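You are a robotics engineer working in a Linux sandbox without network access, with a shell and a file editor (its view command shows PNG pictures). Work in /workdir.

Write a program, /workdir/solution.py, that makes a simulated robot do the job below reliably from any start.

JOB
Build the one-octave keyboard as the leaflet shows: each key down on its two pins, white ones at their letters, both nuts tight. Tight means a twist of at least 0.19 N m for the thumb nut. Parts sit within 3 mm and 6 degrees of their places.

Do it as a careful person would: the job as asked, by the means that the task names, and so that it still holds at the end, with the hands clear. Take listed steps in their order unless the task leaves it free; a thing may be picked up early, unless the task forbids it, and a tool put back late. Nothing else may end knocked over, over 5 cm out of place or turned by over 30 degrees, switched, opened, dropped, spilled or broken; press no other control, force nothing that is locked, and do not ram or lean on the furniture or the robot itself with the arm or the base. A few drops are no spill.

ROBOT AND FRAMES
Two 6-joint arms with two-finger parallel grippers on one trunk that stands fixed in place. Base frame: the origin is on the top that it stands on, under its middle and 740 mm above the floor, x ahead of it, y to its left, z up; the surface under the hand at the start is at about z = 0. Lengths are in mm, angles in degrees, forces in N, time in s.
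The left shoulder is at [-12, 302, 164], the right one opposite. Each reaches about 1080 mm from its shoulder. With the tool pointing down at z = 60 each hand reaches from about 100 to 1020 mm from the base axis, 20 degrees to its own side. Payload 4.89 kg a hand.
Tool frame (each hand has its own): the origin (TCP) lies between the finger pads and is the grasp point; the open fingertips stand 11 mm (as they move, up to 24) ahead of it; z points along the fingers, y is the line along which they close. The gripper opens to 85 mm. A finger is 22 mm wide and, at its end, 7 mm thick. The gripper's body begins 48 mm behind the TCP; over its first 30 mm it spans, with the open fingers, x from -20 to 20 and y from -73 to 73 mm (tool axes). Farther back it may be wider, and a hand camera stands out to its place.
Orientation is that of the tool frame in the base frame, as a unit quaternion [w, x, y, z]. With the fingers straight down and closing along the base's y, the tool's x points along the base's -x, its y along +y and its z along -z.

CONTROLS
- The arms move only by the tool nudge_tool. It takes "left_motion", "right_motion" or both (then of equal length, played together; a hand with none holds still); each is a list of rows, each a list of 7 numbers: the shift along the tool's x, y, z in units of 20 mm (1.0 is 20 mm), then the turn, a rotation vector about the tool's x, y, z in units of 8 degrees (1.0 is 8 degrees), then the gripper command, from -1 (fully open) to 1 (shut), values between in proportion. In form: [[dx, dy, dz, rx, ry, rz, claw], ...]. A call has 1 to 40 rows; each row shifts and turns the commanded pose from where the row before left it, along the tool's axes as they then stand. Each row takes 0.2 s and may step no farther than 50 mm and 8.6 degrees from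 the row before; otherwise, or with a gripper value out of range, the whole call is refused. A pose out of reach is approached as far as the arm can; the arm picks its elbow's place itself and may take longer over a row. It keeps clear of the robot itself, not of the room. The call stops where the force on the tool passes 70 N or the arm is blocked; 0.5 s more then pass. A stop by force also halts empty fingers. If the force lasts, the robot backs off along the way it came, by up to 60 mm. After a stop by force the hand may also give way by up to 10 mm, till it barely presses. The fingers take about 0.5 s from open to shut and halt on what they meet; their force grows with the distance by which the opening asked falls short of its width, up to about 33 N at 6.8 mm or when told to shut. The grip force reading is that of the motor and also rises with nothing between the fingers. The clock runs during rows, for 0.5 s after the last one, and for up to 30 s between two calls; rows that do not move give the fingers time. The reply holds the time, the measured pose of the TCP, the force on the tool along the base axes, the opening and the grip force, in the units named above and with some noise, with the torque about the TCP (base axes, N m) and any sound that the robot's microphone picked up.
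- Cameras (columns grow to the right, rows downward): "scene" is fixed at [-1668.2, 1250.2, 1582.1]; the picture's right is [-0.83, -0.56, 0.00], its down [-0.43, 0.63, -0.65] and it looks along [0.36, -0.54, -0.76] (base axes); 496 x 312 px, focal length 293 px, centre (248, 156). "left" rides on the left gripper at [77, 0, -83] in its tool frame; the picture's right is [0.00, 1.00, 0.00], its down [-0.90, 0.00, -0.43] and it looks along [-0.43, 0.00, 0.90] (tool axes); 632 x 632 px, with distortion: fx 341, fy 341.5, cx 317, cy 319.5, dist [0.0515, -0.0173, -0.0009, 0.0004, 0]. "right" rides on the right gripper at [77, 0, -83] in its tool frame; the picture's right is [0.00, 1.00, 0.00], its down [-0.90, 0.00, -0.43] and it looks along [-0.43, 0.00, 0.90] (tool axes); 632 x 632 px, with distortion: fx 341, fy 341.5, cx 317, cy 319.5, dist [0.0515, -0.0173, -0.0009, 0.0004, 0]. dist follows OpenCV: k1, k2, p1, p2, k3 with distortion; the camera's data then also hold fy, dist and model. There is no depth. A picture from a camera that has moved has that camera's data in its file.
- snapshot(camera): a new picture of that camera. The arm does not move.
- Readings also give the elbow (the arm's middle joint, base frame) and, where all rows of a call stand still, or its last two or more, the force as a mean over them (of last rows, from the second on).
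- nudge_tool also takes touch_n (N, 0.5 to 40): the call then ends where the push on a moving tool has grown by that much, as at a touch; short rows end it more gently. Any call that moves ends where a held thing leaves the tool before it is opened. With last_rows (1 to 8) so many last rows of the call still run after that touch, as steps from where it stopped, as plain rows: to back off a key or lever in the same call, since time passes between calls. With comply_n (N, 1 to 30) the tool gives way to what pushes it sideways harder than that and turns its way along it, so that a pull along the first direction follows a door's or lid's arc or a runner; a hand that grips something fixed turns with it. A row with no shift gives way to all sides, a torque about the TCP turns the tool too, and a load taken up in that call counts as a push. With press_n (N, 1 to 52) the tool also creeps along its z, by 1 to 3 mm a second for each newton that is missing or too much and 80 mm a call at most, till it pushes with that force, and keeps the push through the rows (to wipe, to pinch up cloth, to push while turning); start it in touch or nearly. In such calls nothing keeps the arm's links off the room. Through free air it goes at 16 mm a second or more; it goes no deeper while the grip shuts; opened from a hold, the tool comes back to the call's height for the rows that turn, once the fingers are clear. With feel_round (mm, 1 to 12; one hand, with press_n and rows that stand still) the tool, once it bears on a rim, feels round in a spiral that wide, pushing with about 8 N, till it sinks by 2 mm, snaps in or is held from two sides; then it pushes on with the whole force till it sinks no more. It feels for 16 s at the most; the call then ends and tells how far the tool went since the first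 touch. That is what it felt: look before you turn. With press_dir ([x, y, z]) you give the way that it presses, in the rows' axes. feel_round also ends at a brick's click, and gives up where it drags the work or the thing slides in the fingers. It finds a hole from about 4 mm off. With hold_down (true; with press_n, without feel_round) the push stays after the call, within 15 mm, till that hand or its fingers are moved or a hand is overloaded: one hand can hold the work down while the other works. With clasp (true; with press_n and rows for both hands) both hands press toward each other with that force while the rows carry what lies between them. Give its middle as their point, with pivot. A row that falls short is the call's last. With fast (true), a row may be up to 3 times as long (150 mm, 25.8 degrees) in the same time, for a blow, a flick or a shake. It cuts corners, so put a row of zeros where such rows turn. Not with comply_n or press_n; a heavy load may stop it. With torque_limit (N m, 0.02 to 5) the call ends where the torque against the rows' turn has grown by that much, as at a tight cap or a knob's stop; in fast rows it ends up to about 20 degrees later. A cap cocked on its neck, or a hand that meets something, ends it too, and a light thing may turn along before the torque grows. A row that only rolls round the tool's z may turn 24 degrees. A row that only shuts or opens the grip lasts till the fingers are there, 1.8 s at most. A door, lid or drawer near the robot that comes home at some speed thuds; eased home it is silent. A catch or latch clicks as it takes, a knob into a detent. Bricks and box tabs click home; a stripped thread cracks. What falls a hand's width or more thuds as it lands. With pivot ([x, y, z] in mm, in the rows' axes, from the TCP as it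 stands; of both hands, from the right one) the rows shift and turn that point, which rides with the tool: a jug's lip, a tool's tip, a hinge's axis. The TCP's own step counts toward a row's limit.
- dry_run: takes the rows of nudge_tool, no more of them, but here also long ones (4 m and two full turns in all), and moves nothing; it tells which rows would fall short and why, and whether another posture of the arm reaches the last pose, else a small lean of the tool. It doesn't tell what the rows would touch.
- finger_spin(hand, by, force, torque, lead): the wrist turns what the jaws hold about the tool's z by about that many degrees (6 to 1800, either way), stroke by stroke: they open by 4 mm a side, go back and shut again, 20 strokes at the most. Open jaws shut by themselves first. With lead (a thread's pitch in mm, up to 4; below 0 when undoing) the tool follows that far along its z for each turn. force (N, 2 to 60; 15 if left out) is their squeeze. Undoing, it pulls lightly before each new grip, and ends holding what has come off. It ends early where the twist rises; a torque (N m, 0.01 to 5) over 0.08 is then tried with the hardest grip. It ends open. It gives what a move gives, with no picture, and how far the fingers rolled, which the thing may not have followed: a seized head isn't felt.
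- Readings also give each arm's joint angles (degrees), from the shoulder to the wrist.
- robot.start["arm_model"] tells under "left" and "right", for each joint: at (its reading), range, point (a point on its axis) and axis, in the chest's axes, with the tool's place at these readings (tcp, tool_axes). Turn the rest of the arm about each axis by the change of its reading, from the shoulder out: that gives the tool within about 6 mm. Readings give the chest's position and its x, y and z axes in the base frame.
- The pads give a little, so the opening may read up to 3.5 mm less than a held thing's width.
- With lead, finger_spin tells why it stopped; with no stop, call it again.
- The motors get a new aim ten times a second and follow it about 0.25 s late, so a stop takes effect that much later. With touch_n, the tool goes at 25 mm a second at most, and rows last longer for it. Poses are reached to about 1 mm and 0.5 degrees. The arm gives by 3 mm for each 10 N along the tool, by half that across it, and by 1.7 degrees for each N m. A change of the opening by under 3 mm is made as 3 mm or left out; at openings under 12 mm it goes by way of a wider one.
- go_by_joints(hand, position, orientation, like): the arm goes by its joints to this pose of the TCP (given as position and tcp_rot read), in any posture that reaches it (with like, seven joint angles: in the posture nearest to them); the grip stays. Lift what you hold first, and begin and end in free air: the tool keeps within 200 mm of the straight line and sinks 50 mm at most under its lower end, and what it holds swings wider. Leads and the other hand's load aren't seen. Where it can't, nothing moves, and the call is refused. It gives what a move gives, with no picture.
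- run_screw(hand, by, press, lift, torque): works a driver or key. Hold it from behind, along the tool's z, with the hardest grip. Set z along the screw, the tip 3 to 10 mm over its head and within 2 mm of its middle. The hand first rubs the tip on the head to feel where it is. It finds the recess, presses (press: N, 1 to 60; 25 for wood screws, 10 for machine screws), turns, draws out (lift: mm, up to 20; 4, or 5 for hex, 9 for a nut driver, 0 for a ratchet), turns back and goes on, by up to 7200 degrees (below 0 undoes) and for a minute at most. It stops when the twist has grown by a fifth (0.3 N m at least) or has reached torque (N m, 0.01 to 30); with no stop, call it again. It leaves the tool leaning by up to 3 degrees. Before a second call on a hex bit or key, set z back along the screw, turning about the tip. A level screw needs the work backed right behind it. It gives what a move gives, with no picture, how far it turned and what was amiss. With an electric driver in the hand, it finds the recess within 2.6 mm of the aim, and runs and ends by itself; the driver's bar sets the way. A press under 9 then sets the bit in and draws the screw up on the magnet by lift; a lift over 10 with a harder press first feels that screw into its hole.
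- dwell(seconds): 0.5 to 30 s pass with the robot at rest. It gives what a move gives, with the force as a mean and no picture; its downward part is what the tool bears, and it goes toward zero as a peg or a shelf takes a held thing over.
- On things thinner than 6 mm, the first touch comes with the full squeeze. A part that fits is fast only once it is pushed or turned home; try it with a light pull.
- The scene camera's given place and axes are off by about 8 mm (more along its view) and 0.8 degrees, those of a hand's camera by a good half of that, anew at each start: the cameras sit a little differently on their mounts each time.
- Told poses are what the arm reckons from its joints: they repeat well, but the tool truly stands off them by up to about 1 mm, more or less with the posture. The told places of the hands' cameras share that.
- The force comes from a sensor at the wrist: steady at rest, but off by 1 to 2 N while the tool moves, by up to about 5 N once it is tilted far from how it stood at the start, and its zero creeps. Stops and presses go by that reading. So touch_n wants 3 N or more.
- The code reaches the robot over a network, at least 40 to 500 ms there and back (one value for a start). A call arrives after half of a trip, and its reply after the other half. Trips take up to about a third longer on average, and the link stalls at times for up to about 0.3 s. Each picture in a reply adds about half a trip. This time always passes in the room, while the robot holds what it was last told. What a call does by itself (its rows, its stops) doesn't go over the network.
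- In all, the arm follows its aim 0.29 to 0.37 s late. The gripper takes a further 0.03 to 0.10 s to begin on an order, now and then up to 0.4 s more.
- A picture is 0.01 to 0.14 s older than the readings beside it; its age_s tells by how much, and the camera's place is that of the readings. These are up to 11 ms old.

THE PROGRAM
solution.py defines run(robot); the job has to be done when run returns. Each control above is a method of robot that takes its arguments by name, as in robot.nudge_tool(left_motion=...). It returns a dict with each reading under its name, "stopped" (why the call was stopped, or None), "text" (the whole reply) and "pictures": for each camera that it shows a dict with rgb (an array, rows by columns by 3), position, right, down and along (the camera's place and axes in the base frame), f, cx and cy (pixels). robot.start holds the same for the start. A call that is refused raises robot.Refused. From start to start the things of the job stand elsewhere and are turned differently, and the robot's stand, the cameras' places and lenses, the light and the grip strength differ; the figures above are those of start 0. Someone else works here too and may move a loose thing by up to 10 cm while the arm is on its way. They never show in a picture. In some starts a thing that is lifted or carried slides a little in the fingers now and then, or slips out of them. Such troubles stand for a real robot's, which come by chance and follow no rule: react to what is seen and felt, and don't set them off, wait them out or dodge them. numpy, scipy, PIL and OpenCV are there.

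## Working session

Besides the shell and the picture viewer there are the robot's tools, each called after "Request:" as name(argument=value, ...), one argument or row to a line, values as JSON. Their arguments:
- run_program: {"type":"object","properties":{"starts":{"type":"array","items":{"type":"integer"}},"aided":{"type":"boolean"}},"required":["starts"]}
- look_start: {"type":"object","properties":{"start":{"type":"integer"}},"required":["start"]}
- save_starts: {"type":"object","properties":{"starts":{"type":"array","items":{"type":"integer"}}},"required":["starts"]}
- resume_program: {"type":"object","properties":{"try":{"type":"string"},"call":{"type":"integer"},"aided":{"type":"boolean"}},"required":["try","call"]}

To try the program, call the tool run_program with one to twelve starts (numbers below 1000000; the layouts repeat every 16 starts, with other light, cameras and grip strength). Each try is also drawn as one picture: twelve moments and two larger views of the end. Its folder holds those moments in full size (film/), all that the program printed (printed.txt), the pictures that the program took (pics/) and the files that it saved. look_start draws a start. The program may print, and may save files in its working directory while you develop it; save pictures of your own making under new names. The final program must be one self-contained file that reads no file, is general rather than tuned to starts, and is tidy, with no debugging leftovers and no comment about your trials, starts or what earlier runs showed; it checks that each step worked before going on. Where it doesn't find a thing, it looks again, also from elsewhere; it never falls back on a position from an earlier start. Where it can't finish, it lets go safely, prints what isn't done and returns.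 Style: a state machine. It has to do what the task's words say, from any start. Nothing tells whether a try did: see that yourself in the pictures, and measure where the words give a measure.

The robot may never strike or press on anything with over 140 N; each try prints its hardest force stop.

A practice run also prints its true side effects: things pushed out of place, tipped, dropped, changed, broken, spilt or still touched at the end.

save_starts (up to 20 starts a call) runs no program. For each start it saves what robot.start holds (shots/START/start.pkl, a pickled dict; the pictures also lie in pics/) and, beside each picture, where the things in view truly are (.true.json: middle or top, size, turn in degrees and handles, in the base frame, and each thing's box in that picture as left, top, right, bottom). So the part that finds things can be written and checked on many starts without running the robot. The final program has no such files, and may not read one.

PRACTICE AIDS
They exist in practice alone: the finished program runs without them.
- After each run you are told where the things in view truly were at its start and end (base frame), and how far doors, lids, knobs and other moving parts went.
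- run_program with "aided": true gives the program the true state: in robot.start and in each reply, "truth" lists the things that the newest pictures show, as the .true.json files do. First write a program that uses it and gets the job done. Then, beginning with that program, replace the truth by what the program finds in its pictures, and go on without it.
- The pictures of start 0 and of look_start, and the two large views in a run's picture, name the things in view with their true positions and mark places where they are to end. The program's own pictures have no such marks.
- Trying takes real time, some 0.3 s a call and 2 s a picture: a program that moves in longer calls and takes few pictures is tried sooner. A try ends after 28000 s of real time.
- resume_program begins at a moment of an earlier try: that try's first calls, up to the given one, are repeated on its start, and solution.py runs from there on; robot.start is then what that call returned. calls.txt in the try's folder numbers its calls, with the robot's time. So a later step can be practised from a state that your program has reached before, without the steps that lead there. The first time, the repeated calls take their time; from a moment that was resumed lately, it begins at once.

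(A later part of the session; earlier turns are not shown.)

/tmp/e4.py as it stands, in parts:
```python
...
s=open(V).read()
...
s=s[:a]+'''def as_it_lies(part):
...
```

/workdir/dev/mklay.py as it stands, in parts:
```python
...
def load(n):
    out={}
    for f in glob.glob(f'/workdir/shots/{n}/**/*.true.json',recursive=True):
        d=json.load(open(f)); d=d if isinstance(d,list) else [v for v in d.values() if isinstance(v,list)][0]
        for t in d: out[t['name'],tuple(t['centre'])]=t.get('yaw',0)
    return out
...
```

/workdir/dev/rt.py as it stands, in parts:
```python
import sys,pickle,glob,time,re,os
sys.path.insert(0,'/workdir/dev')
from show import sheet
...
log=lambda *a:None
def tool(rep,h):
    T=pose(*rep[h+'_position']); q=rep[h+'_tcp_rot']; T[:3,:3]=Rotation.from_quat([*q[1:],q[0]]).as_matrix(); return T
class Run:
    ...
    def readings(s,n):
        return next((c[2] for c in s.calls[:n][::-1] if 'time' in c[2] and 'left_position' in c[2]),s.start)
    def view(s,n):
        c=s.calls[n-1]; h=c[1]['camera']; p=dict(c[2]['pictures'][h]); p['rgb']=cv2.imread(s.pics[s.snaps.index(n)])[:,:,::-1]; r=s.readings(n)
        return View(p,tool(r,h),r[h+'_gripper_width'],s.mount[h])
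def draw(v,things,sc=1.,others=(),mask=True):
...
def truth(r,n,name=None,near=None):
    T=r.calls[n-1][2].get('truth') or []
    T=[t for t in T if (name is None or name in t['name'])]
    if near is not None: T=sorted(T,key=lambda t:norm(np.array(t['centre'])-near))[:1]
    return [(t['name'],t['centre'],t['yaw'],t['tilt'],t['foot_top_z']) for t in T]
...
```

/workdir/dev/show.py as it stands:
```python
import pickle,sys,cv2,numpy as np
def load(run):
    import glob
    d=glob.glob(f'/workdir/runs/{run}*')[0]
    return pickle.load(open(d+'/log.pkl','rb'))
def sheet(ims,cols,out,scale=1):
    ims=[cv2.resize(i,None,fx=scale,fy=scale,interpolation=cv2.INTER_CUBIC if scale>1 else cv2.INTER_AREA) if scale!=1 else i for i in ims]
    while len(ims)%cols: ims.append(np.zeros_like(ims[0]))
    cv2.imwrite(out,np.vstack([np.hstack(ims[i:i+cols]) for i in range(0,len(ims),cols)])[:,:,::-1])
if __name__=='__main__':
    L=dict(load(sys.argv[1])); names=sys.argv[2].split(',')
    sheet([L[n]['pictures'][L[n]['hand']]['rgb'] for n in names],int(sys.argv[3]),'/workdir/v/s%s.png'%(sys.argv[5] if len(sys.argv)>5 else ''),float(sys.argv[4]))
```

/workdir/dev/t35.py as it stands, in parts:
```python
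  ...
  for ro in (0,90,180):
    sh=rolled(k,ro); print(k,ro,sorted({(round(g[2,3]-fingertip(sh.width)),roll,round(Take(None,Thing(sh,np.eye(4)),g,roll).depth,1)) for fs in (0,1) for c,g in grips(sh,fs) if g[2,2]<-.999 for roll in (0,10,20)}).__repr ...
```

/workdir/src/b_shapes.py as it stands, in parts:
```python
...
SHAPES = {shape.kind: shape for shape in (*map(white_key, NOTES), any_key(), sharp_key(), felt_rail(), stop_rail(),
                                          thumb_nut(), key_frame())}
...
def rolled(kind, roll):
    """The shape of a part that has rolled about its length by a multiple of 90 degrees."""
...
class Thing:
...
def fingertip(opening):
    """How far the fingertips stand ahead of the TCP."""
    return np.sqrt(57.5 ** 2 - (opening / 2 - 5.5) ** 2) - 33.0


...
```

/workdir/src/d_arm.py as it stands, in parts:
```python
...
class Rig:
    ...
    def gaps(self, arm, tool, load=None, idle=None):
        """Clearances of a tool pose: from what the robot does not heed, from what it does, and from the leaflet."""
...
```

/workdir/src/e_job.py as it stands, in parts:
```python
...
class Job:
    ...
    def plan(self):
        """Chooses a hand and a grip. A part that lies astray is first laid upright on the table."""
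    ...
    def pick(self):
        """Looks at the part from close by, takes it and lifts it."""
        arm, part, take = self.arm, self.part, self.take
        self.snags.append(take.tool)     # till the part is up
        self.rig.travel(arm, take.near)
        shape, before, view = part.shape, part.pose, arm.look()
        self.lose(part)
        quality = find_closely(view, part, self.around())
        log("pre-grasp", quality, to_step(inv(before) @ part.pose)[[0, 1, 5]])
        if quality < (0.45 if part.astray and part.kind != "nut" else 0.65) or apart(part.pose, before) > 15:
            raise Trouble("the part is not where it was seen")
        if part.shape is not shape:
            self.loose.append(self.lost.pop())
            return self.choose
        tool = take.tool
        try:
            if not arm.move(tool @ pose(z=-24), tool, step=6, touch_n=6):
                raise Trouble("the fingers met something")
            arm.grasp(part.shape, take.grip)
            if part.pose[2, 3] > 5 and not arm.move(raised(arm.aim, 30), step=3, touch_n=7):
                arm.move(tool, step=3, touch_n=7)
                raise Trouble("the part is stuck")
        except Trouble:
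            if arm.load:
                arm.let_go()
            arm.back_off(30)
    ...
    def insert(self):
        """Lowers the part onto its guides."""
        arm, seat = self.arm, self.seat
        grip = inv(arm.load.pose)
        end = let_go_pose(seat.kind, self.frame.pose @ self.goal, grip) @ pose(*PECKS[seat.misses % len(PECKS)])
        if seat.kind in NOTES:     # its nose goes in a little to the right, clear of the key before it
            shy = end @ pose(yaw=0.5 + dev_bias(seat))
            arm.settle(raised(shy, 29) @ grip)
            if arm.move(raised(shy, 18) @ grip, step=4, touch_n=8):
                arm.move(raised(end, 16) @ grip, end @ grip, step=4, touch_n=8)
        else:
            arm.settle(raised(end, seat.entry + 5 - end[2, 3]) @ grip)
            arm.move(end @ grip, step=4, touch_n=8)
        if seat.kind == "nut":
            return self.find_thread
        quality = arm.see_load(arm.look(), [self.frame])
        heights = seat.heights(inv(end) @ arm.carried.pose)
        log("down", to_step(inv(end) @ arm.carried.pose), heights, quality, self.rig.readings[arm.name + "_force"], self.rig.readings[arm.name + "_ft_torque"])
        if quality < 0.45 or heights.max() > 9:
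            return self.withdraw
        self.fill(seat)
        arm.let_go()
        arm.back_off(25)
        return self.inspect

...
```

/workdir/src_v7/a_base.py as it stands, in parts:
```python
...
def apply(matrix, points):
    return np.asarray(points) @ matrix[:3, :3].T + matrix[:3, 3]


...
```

View /workdir/v/s1.png

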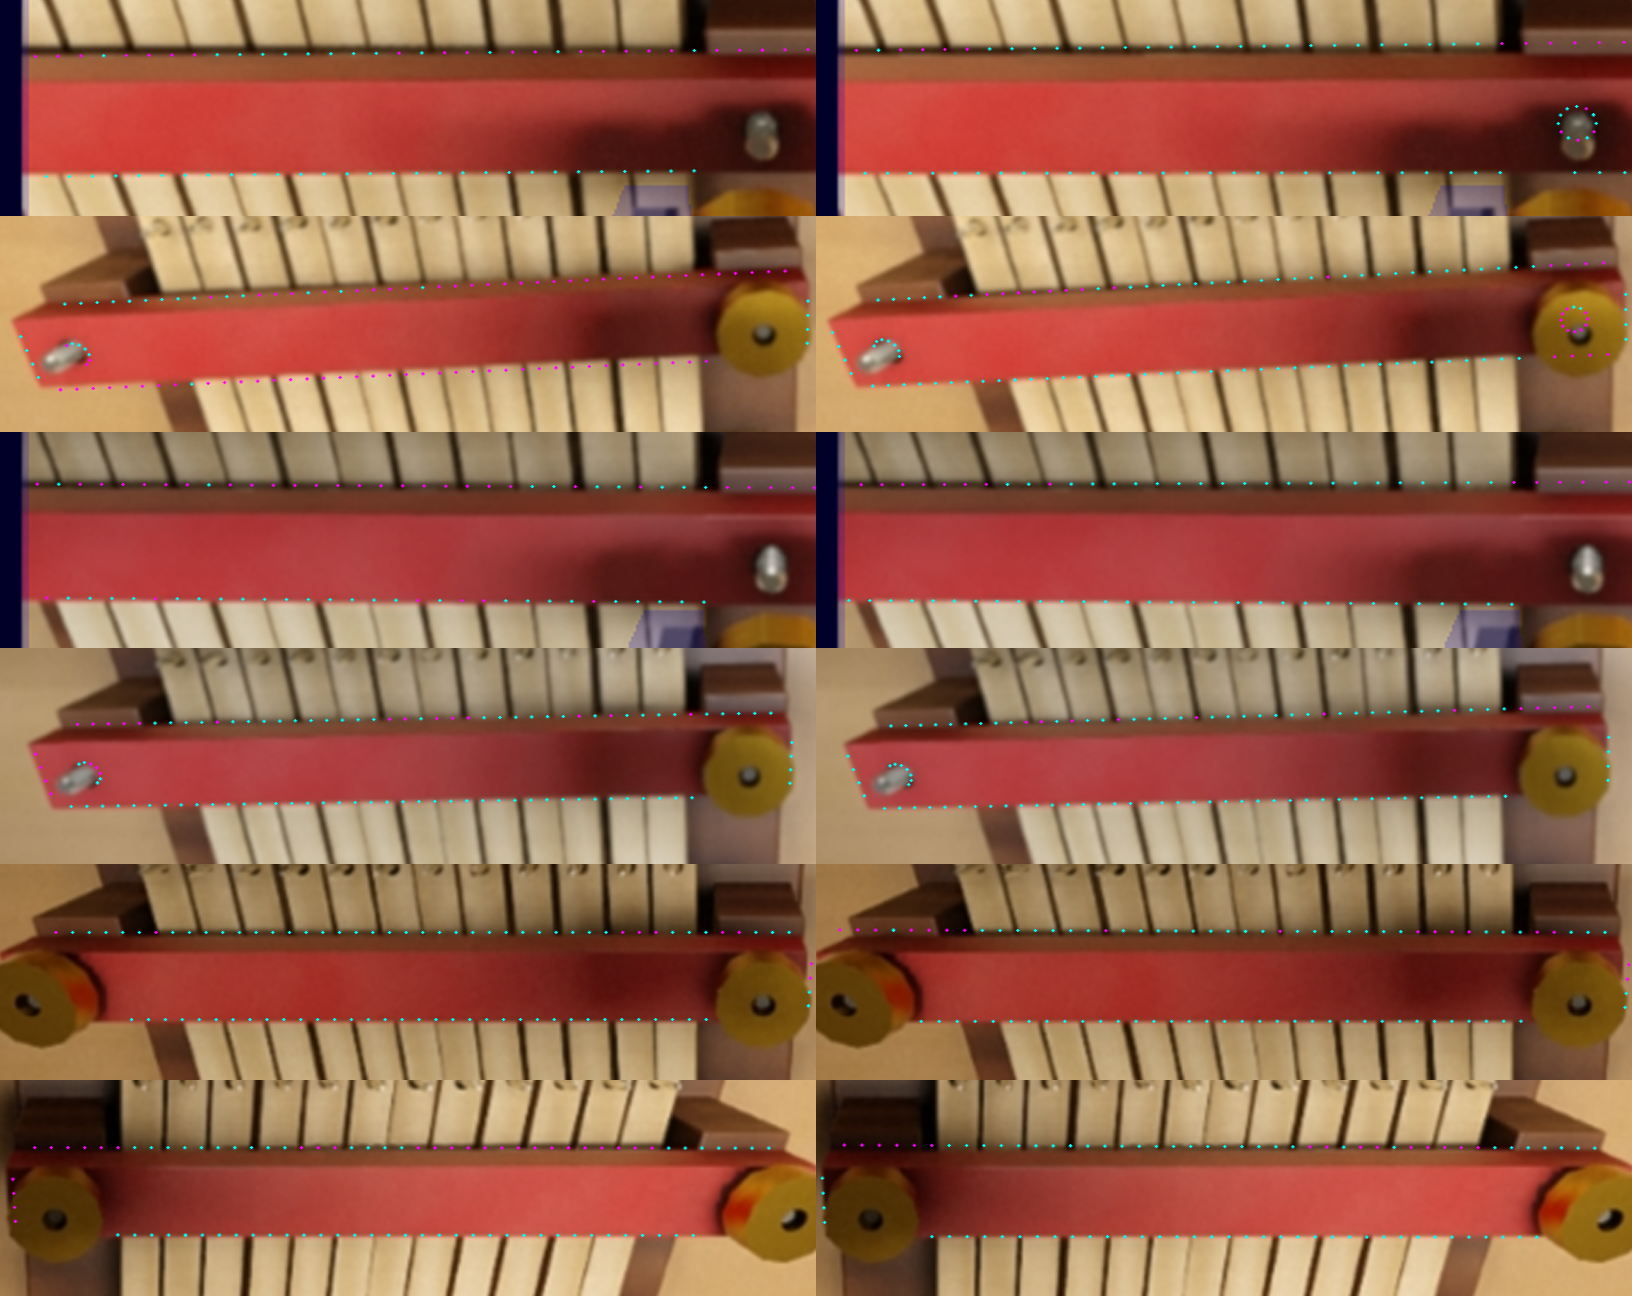

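```bash
cd /workdir; cat > dev/t38.py <<'E'
import sys; sys.path.insert(0,'/workdir/dev')
from rt import *
ims=[]
for name in sys.argv[1:]:
    r=Run(name); L=r.log.splitlines()
    for i,l in enumerate(L):
        if 'fingers met' in l:
            n=int(l.split()[0]); plan=[x for x in L[:i] if ' plan ' in x][-1]; pg=[x for x in L[:i] if 'pre-grasp' in x][-1]; k=int(pg.split()[0]); h=plan.split()[2]
            c=r.calls[k][2]; print(name,re.sub(r'\s+',' ',plan),'|',re.sub(r'\s+',' ',pg),'|',c[h+'_position'],c[h+'_force'],c[h+'_ft_torque'],c[h+'_gripper_width'],c['stopped'][:17], r.readings(k)[h+'_force'])
            if len(ims)<6 and (not ims or last!=plan.split()[3]+name): ims.append(draw(r.view(k),[],mask=False))
            last=plan.split()[3]+name
sheet(ims,4,'v/s1.png',0.75)
E
python3 dev/t38.py 022_start400 022_start403 022_start404 021_start318
```

```text
022_start400 156 plan right sharp [337.89 87.78 14.35] [62. 0. 27.5 0. -0. 0. ] False -0.0 | 159 pre-grasp 1.0 [0.55 0.29 0.13] | [379.9, 88.3, 34.6] [0.8, 0.1, 1.1] [0.0, 0.07, 0.01] 21.1 stopped in row 7  [0.4, -0.4, 0.6]
022_start403 156 plan right sharp [349.06 57.1 14.35] [62. 0. 27.5 0. -0. 0. ] False 0.0 | 159 pre-grasp 1.0 [ 0.26 -0.51 0.09] | [390.7, 57.1, 33.8] [-0.2, -0.7, 0.3] [0.07, -0.11, 0.03] 20.9 stopped in row 7  [-0.7, -0.9, -0.2]
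022_start403 304 plan right E [ 330.34 -459.04 9. ] [-60.78 0. 29.24 0. 12. 0. ] True -0.0 | 307 pre-grasp 0.85 [-0.02 0.2 -0.04] | [278.1, -467.4, 37.0] [-0.3, -0.1, 0.9] [0.07, -0.02, -0.02] 22.1 stopped in row 7  [-0.2, 0.0, 0.0]
022_start403 323 plan right E [ 330.39 -458.99 9. ] [-42.91 0. 31.96 0. 12. 0. ] True -0.0 | 326 pre-grasp 0.85 [-0.25 0.01 -0.02] | [295.0, -466.6, 37.0] [0.3, -0.6, 0.7] [0.03, 0.0, -0.02] 22.1 stopped in row 7  [-0.2, -0.6, 0.0]
022_start403 342 plan right E [ 330.37 -458.97 9. ] [-60.78 0. 29.24 0. 12. 0. ] True -0.0 | 345 pre-grasp 0.85 [-0.22 0.01 -0.01] | [277.3, -467.3, 36.8] [0.3, -0.8, 1.3] [0.09, -0.03, -0.03] 22.1 stopped in row 7  [-0.1, -0.6, -0.1]
022_start403 361 plan right E [ 330.63 -459.02 9. ] [-42.91 0. 31.96 0. 12. 0. ] True -0.0 | 364 pre-grasp 0.85 [-0.28 0.24 -0.04] | [295.6, -466.1, 36.9] [1.1, -0.3, 0.6] [0.01, 0.11, 0.01] 22.1 stopped in row 8  [-0.4, -0.4, -0.2]
022_start403 380 plan right E [ 330.15 -458.98 9. ] [-60.78 0. 29.24 0. 12. 0. ] True -0.0 | 383 pre-grasp 0.89 [ 0.1 0.03 -0.04] | [277.3, -466.9, 36.7] [0.5, -0.6, 1.8] [0.02, -0.03, -0.01] 22.1 stopped in row 8  [-0.5, -0.4, 0.1]
022_start403 399 plan right E [ 330.43 -459.09 9. ] [-42.91 0. 31.96 0. 12. 0. ] True -0.0 | 402 pre-grasp 0.85 [-0.21 0.02 -0.02] | [295.3, -466.1, 36.8] [0.6, -0.8, 1.2] [0.11, 0.01, -0.03] 22.1 stopped in row 7  [-0.7, -0.6, 0.1]
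022_start404 358 plan right C [ 349.99 -236.7 9. ] [108.78 0. 29.24 0. -12. 0. ] True -0.0 | 361 pre-grasp 0.95 [-0.93 0.23 0.11] | [463.0, -234.5, 34.7] [-0.1, -0.5, 0.9] [0.1, 0.02, 0.05] 22.1 stopped in row 7  [-0.1, -0.2, 1.4]
022_start404 377 plan right C [ 350.13 -236.67 9. ] [108.78 0. 29.24 0. -12. 0. ] True -0.0 | 380 pre-grasp 0.94 [-1. 0.24 0.15] | [463.7, -234.4, 34.5] [-0.5, 0.3, 0.6] [-0.04, -0.02, 0.02] 22.1 stopped in row 7  [-0.3, 0.8, 0.0]
022_start404 396 plan right C [ 350.45 -236.39 9. ] [108.78 0. 29.24 0. -12. 0. ] True -0.0 | 399 pre-grasp 0.96 [-1.44 -0.12 0.15] | [463.1, -234.1, 34.6] [0.5, 0.0, 0.7] [0.0, 0.13, 0.01] 22.1 stopped in row 8  [-0.7, 0.4, 0.8]
021_start318 296 plan right F [ 322.36 -195.88 9. ] [95. 0. 31.5 0. -0. 0. ] False -0.0 | 299 pre-grasp 1.0 [-0.31 0.58 0. ] | [423.3, -190.1, 33.9] [0.3, -0.4, 1.3] [0.04, 0.05, 0.02] 20.6 stopped in row 7  [0.0, 0.3, 0.5]
```

View /workdir/v/s1.png

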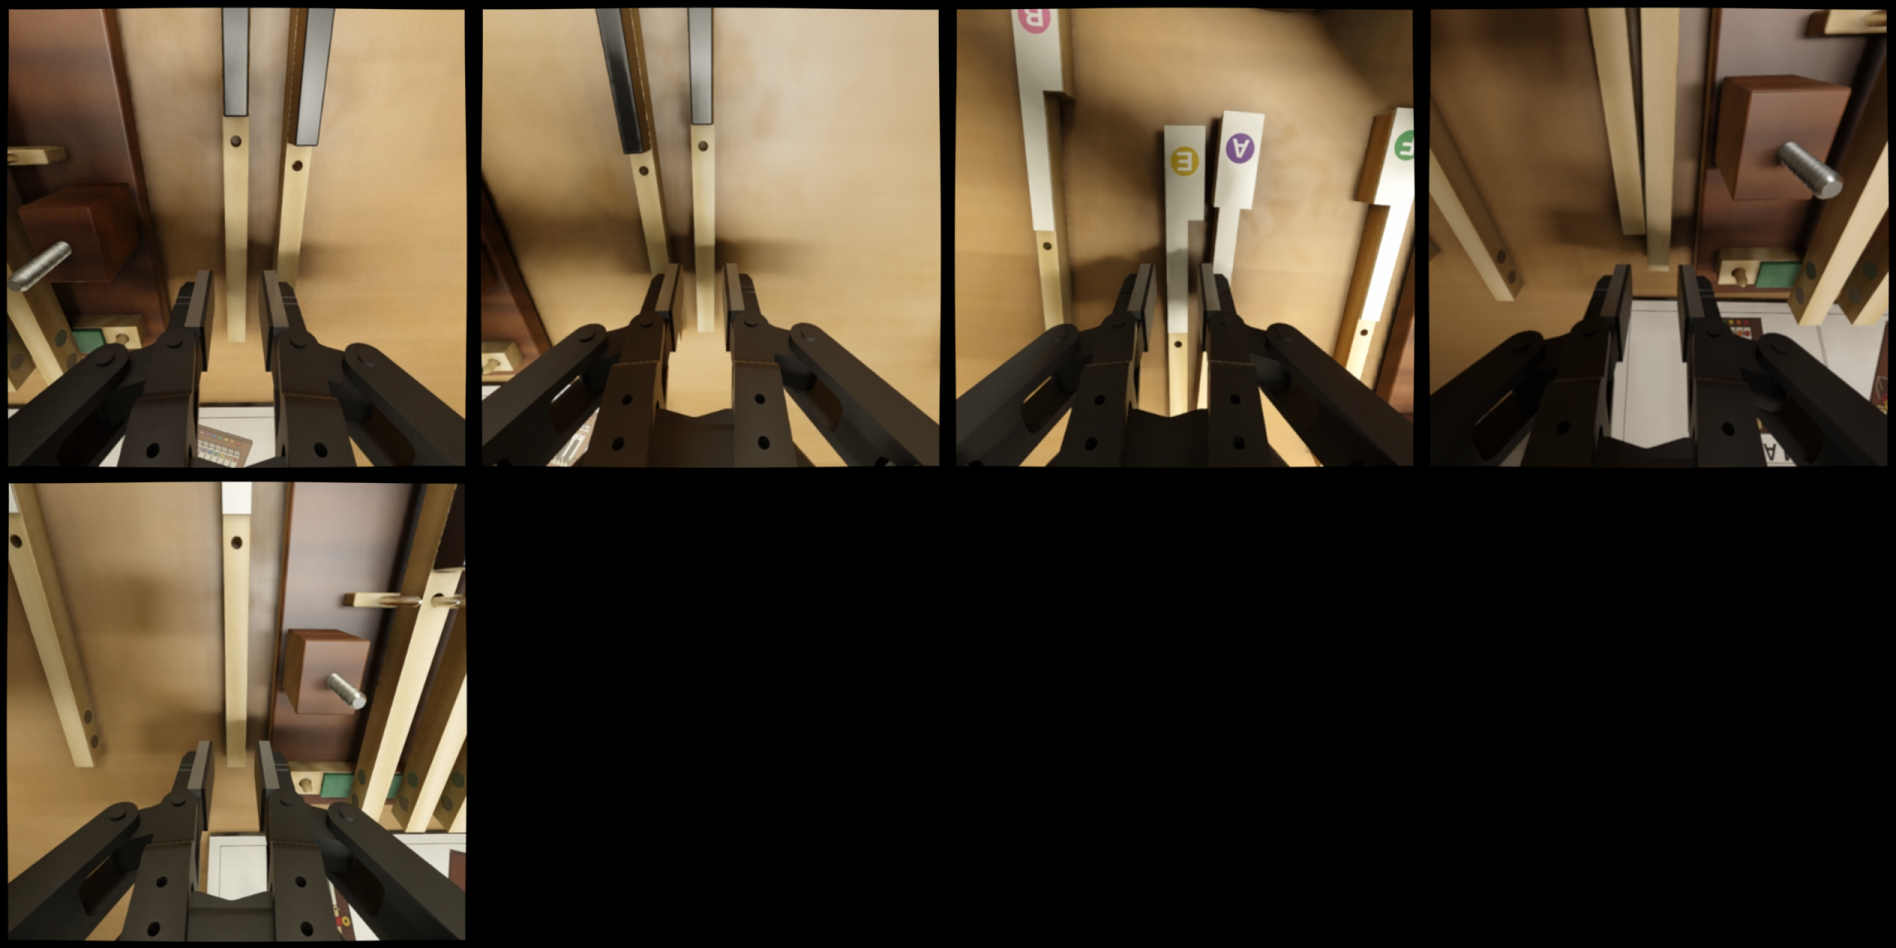

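```bash
cd /workdir; cat > dev/t39.py <<'E'
import sys; sys.path.insert(0,'/workdir/dev')
from rt import *
out=[]
for d in sorted(glob.glob('/workdir/runs/02[12]_*')):
    name=d.split('/')[-1]; r=Run(name); L=r.log.splitlines(); S=pickle.load(open(r.d+'/states.pkl','rb'))
    for i,l in enumerate(L):
        if 'pre-grasp' in l and 'not where' not in L[i+1] and ('width' in L[i+1] or 'stopped' in L[i+1]):
            k=int(l.split()[0]); plan=[x for x in L[:i] if ' plan ' in x][-1]; h=plan.split()[2]; s=S[max(n for n in S if n<=k)]
            c=r.calls[k][2]; T=tool(c,h); met='stopped' in L[i+1]; w=c[h+'_gripper_width']
            if T[2,3]>45: continue
            things=[Thing(rolled(a,ro),np.array(p)) for a,ro,p in s['loose']]
            own=min(things,key=lambda t:t.gaps(apply(T,[(0,0,15)]))[0]); things.remove(own); things.append(Thing(SHAPES['frame'],np.array(s['frame'])))
            # free width beside the tool, at height 8
            pts=[(x,y,z) for x in (-11,0,11) for z in (fingertip(w)-2,) for y in np.arange(-40,40.1,.25)]
            P=apply(T,pts); P[:,2]=8; g=np.min([t.gaps(P) for t in things],0); ys=abs(np.array(pts)[:,1]); free=ys[g<0].min() if (g<0).any() else 40
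            out.append((free-w/2,met,name,k,own.kind,w,T[2,3],min(things,key=lambda t:t.gaps(P).min()).kind))
for o in sorted(out)[:50]: print(o)
print(len(out))
E
python3 dev/t39.py | sed 's/np.float64//g'
```

```text
((-19.2), False, '021_start305', 698, 'nut', 38.4, (27.0), 'nut')
((1.5500000000000007), False, '021_start311', 630, 'D', 26.9, (33.7), 'E')
((2.8000000000000007), False, '021_start311', 400, 'D', 26.9, (34.5), 'E')
((2.8000000000000007), False, '021_start311', 439, 'D', 26.9, (34.1), 'E')
((4.800000000000001), True, '021_start311', 536, 'D', 26.9, (41.0), 'E')
((4.800000000000001), True, '021_start311', 593, 'D', 26.9, (41.3), 'E')
((5.050000000000001), True, '021_start311', 460, 'D', 26.9, (41.2), 'E')
((5.050000000000001), True, '021_start311', 479, 'D', 26.9, (41.4), 'E')
((5.050000000000001), True, '021_start311', 555, 'D', 26.9, (41.1), 'E')
((5.050000000000001), True, '021_start311', 574, 'D', 26.9, (41.1), 'E')
((5.300000000000001), True, '021_start311', 498, 'D', 26.9, (41.2), 'E')
((5.300000000000001), True, '021_start311', 517, 'D', 26.9, (41.3), 'E')
((7.300000000000001), False, '021_start311', 379, 'D', 26.9, (33.9), 'E')
((8.05), False, '022_start400', 314, 'F', 20.9, (31.2), 'frame')
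((9.45), True, '022_start403', 364, 'E', 22.1, (36.9), 'A')
((9.45), True, '022_start403', 402, 'E', 22.1, (36.8), 'A')
((9.7), True, '022_start403', 326, 'E', 22.1, (37.0), 'A')
((10.45), True, '022_start403', 383, 'E', 22.1, (36.7), 'A')
((10.45), True, '022_start404', 380, 'C', 22.1, (34.5), 'frame')
((10.7), True, '022_start403', 307, 'E', 22.1, (37.0), 'A')
((10.7), True, '022_start403', 345, 'E', 22.1, (36.8), 'A')
((10.7), True, '022_start404', 399, 'C', 22.1, (34.6), 'frame')
((11.2), False, '021_start304', 160, 'sharp', 21.1, (27.8), 'sharp')
((11.2), True, '022_start404', 361, 'C', 22.1, (34.7), 'frame')
((11.55), True, '022_start403', 159, 'sharp', 20.9, (33.8), 'sharp')
((11.7), False, '022_start403', 439, 'E', 22.1, (31.3), 'A')
((11.75), False, '022_start412', 347, 'D', 21.5, (32.2), 'B')
((11.95), True, '021_start318', 299, 'F', 20.6, (33.9), 'frame')
((12.2), True, '022_start400', 159, 'sharp', 21.1, (34.6), 'sharp')
((12.35), False, '021_start318', 318, 'F', 22.8, (31.5), 'frame')
((12.45), False, '022_start400', 180, 'sharp', 21.1, (27.1), 'sharp')
((13.05), False, '022_start403', 178, 'sharp', 20.9, (27.5), 'sharp')
((13.35), False, '021_start307', 227, 'sharp', 20.8, (27.9), 'sharp')
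((13.4), False, '021_start305', 399, 'F', 20.7, (32.5), 'frame')
((13.95), False, '022_start404', 436, 'C', 22.1, (33.3), 'frame')
((14.0), False, '021_start306', 658, 'nut', 38.5, (27.2), 'frame')
((14.2), False, '021_start307', 206, 'sharp', 21.6, (27.6), 'sharp')
((14.35), False, '021_start314', 430, 'F', 20.8, (31.3), 'frame')
((14.85), False, '022_start415', 159, 'sharp', 20.3, (27.6), 'sharp')
((15.2), False, '021_start319', 158, 'sharp', 21.6, (27.6), 'sharp')
((15.55), False, '021_start307', 102, 'sharp', 25.9, (27.3), 'sharp')
((15.6), False, '022_start402', 80, 'sharp', 20.8, (27.5), 'sharp')
((15.7), False, '022_start409', 161, 'sharp', 21.6, (26.6), 'frame')
((16.15), False, '021_start306', 133, 'sharp', 21.2, (27.0), 'sharp')
((16.2), False, '021_start313', 132, 'sharp', 21.6, (27.6), 'frame')
((16.2), False, '022_start400', 105, 'sharp', 21.1, (27.5), 'sharp')
((16.35), False, '022_start415', 133, 'sharp', 20.3, (27.4), 'sharp')
((16.4), False, '021_start305', 378, 'F', 20.7, (31.8), 'frame')
((16.6), False, '021_start304', 107, 'sharp', 20.8, (27.3), 'sharp')
((16.95), False, '022_start412', 744, 'nut', 38.1, (29.1), 'frame')
509
```

```bash
cd /workdir; grep -E "^31[0-9] " runs/022_start400/log.txt | cut -c1-150 | head -4; awk '$1>=900' runs/022_start403/log.txt | grep -E "INJECT|seek|found \(|plan|drag|TROUBLE" | cut -c1-120 | head -24; python3 - <<'E'
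import sys; sys.path.insert(0,'dev')
from rt import *
r=Run('022_start403'); ims=[]
ns=[n for n in r.snaps if 906<n<920]+[n for n in r.snaps if 1155<n<1170]; print(ns)
for n in ns: print(truth(r,n,'nut')); ims.append(draw(r.view(n),[],mask=False)[:480])
r=Run('022_start404'); ims+=[draw(r.view(n),[],mask=False)[:480] for n in r.snaps if 218<n<231]
sheet(ims,3,'v/s1.png',0.9)
E
```

```text
311 plan right F [ 309.29 -234.29    9.  ] [67.09  0.   30.96  0.   12.    0.  ] False 0.0
314 pre-grasp 1.0 [-0.52  0.2  -0.04]
316 width 12.5
318 lifted 0.87 [-0.55  0.64 -0.88 -0.   -1.08  0.19]
906 INJECT the right nut 0.7
919 seek nut 382.04 -159.94
931 seek nut 382.04 -299.94
943 seek nut 382.04 -19.94
955 seek nut 252.04 -159.94
967 seek nut 492.04 -159.94
1055 seek nut 200 -150
1067 seek nut 200 100
1079 seek nut 130 -250
1079 found (0, array([378.78, -93.63,  86.06]), array([-3. ,  1.1,  0. ]))
1081 plan right nut [378.78 -93.63  86.06] [   0.      0.     27.07   -0.     -0.   -135.  ] True 3.0
1084 TROUBLE the part is not where it was seen
1096 seek nut 386.73 -101.16
1108 seek nut 386.73 -241.16
1120 seek nut 386.73 38.84
1120 found (90, array([ 368.94, -157.7 ,   59.12]), array([-7.65,  1.17,  2.25]))
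1121 drag right [ 372.07 -152.84   94.47] [ -0. -25.   0.  -0.   0.  -0.]
1138 seek nut 368.94 -157.7
1150 seek nut 368.94 -297.7
1150 found (90, array([ 373.93, -172.52,   59.25]), array([  -5.54,   10.76, -176.31]))
1151 drag right [ 373.79 -176.95   94.8 ] [ 0.  8.  0. -0.  0.  0.]
1168 seek nut 373.93 -172.52
1180 seek nut 373.93 -312.52
1192 seek nut 373.93 -32.52
[913, 916, 919, 1162, 1165, 1168]
[('thumb nut', [388.0, -86.0, 73.0], -10.0, 0, [67.0, 80.0])]
[('thumb nut', [388.0, -86.0, 73.0], -10.0, 0, [67.0, 80.0])]
[('thumb nut', [388.0, -86.0, 73.0], -10.0, 0, [67.0, 80.0])]
[('thumb nut', [388.0, -86.0, 73.0], -10.0, 0, [67.0, 80.0])]
[('thumb nut', [388.0, -86.0, 73.0], -10.0, 0, [67.0, 80.0])]
[('thumb nut', [388.0, -86.0, 73.0], -10.0, 0, [67.0, 80.0])]
```

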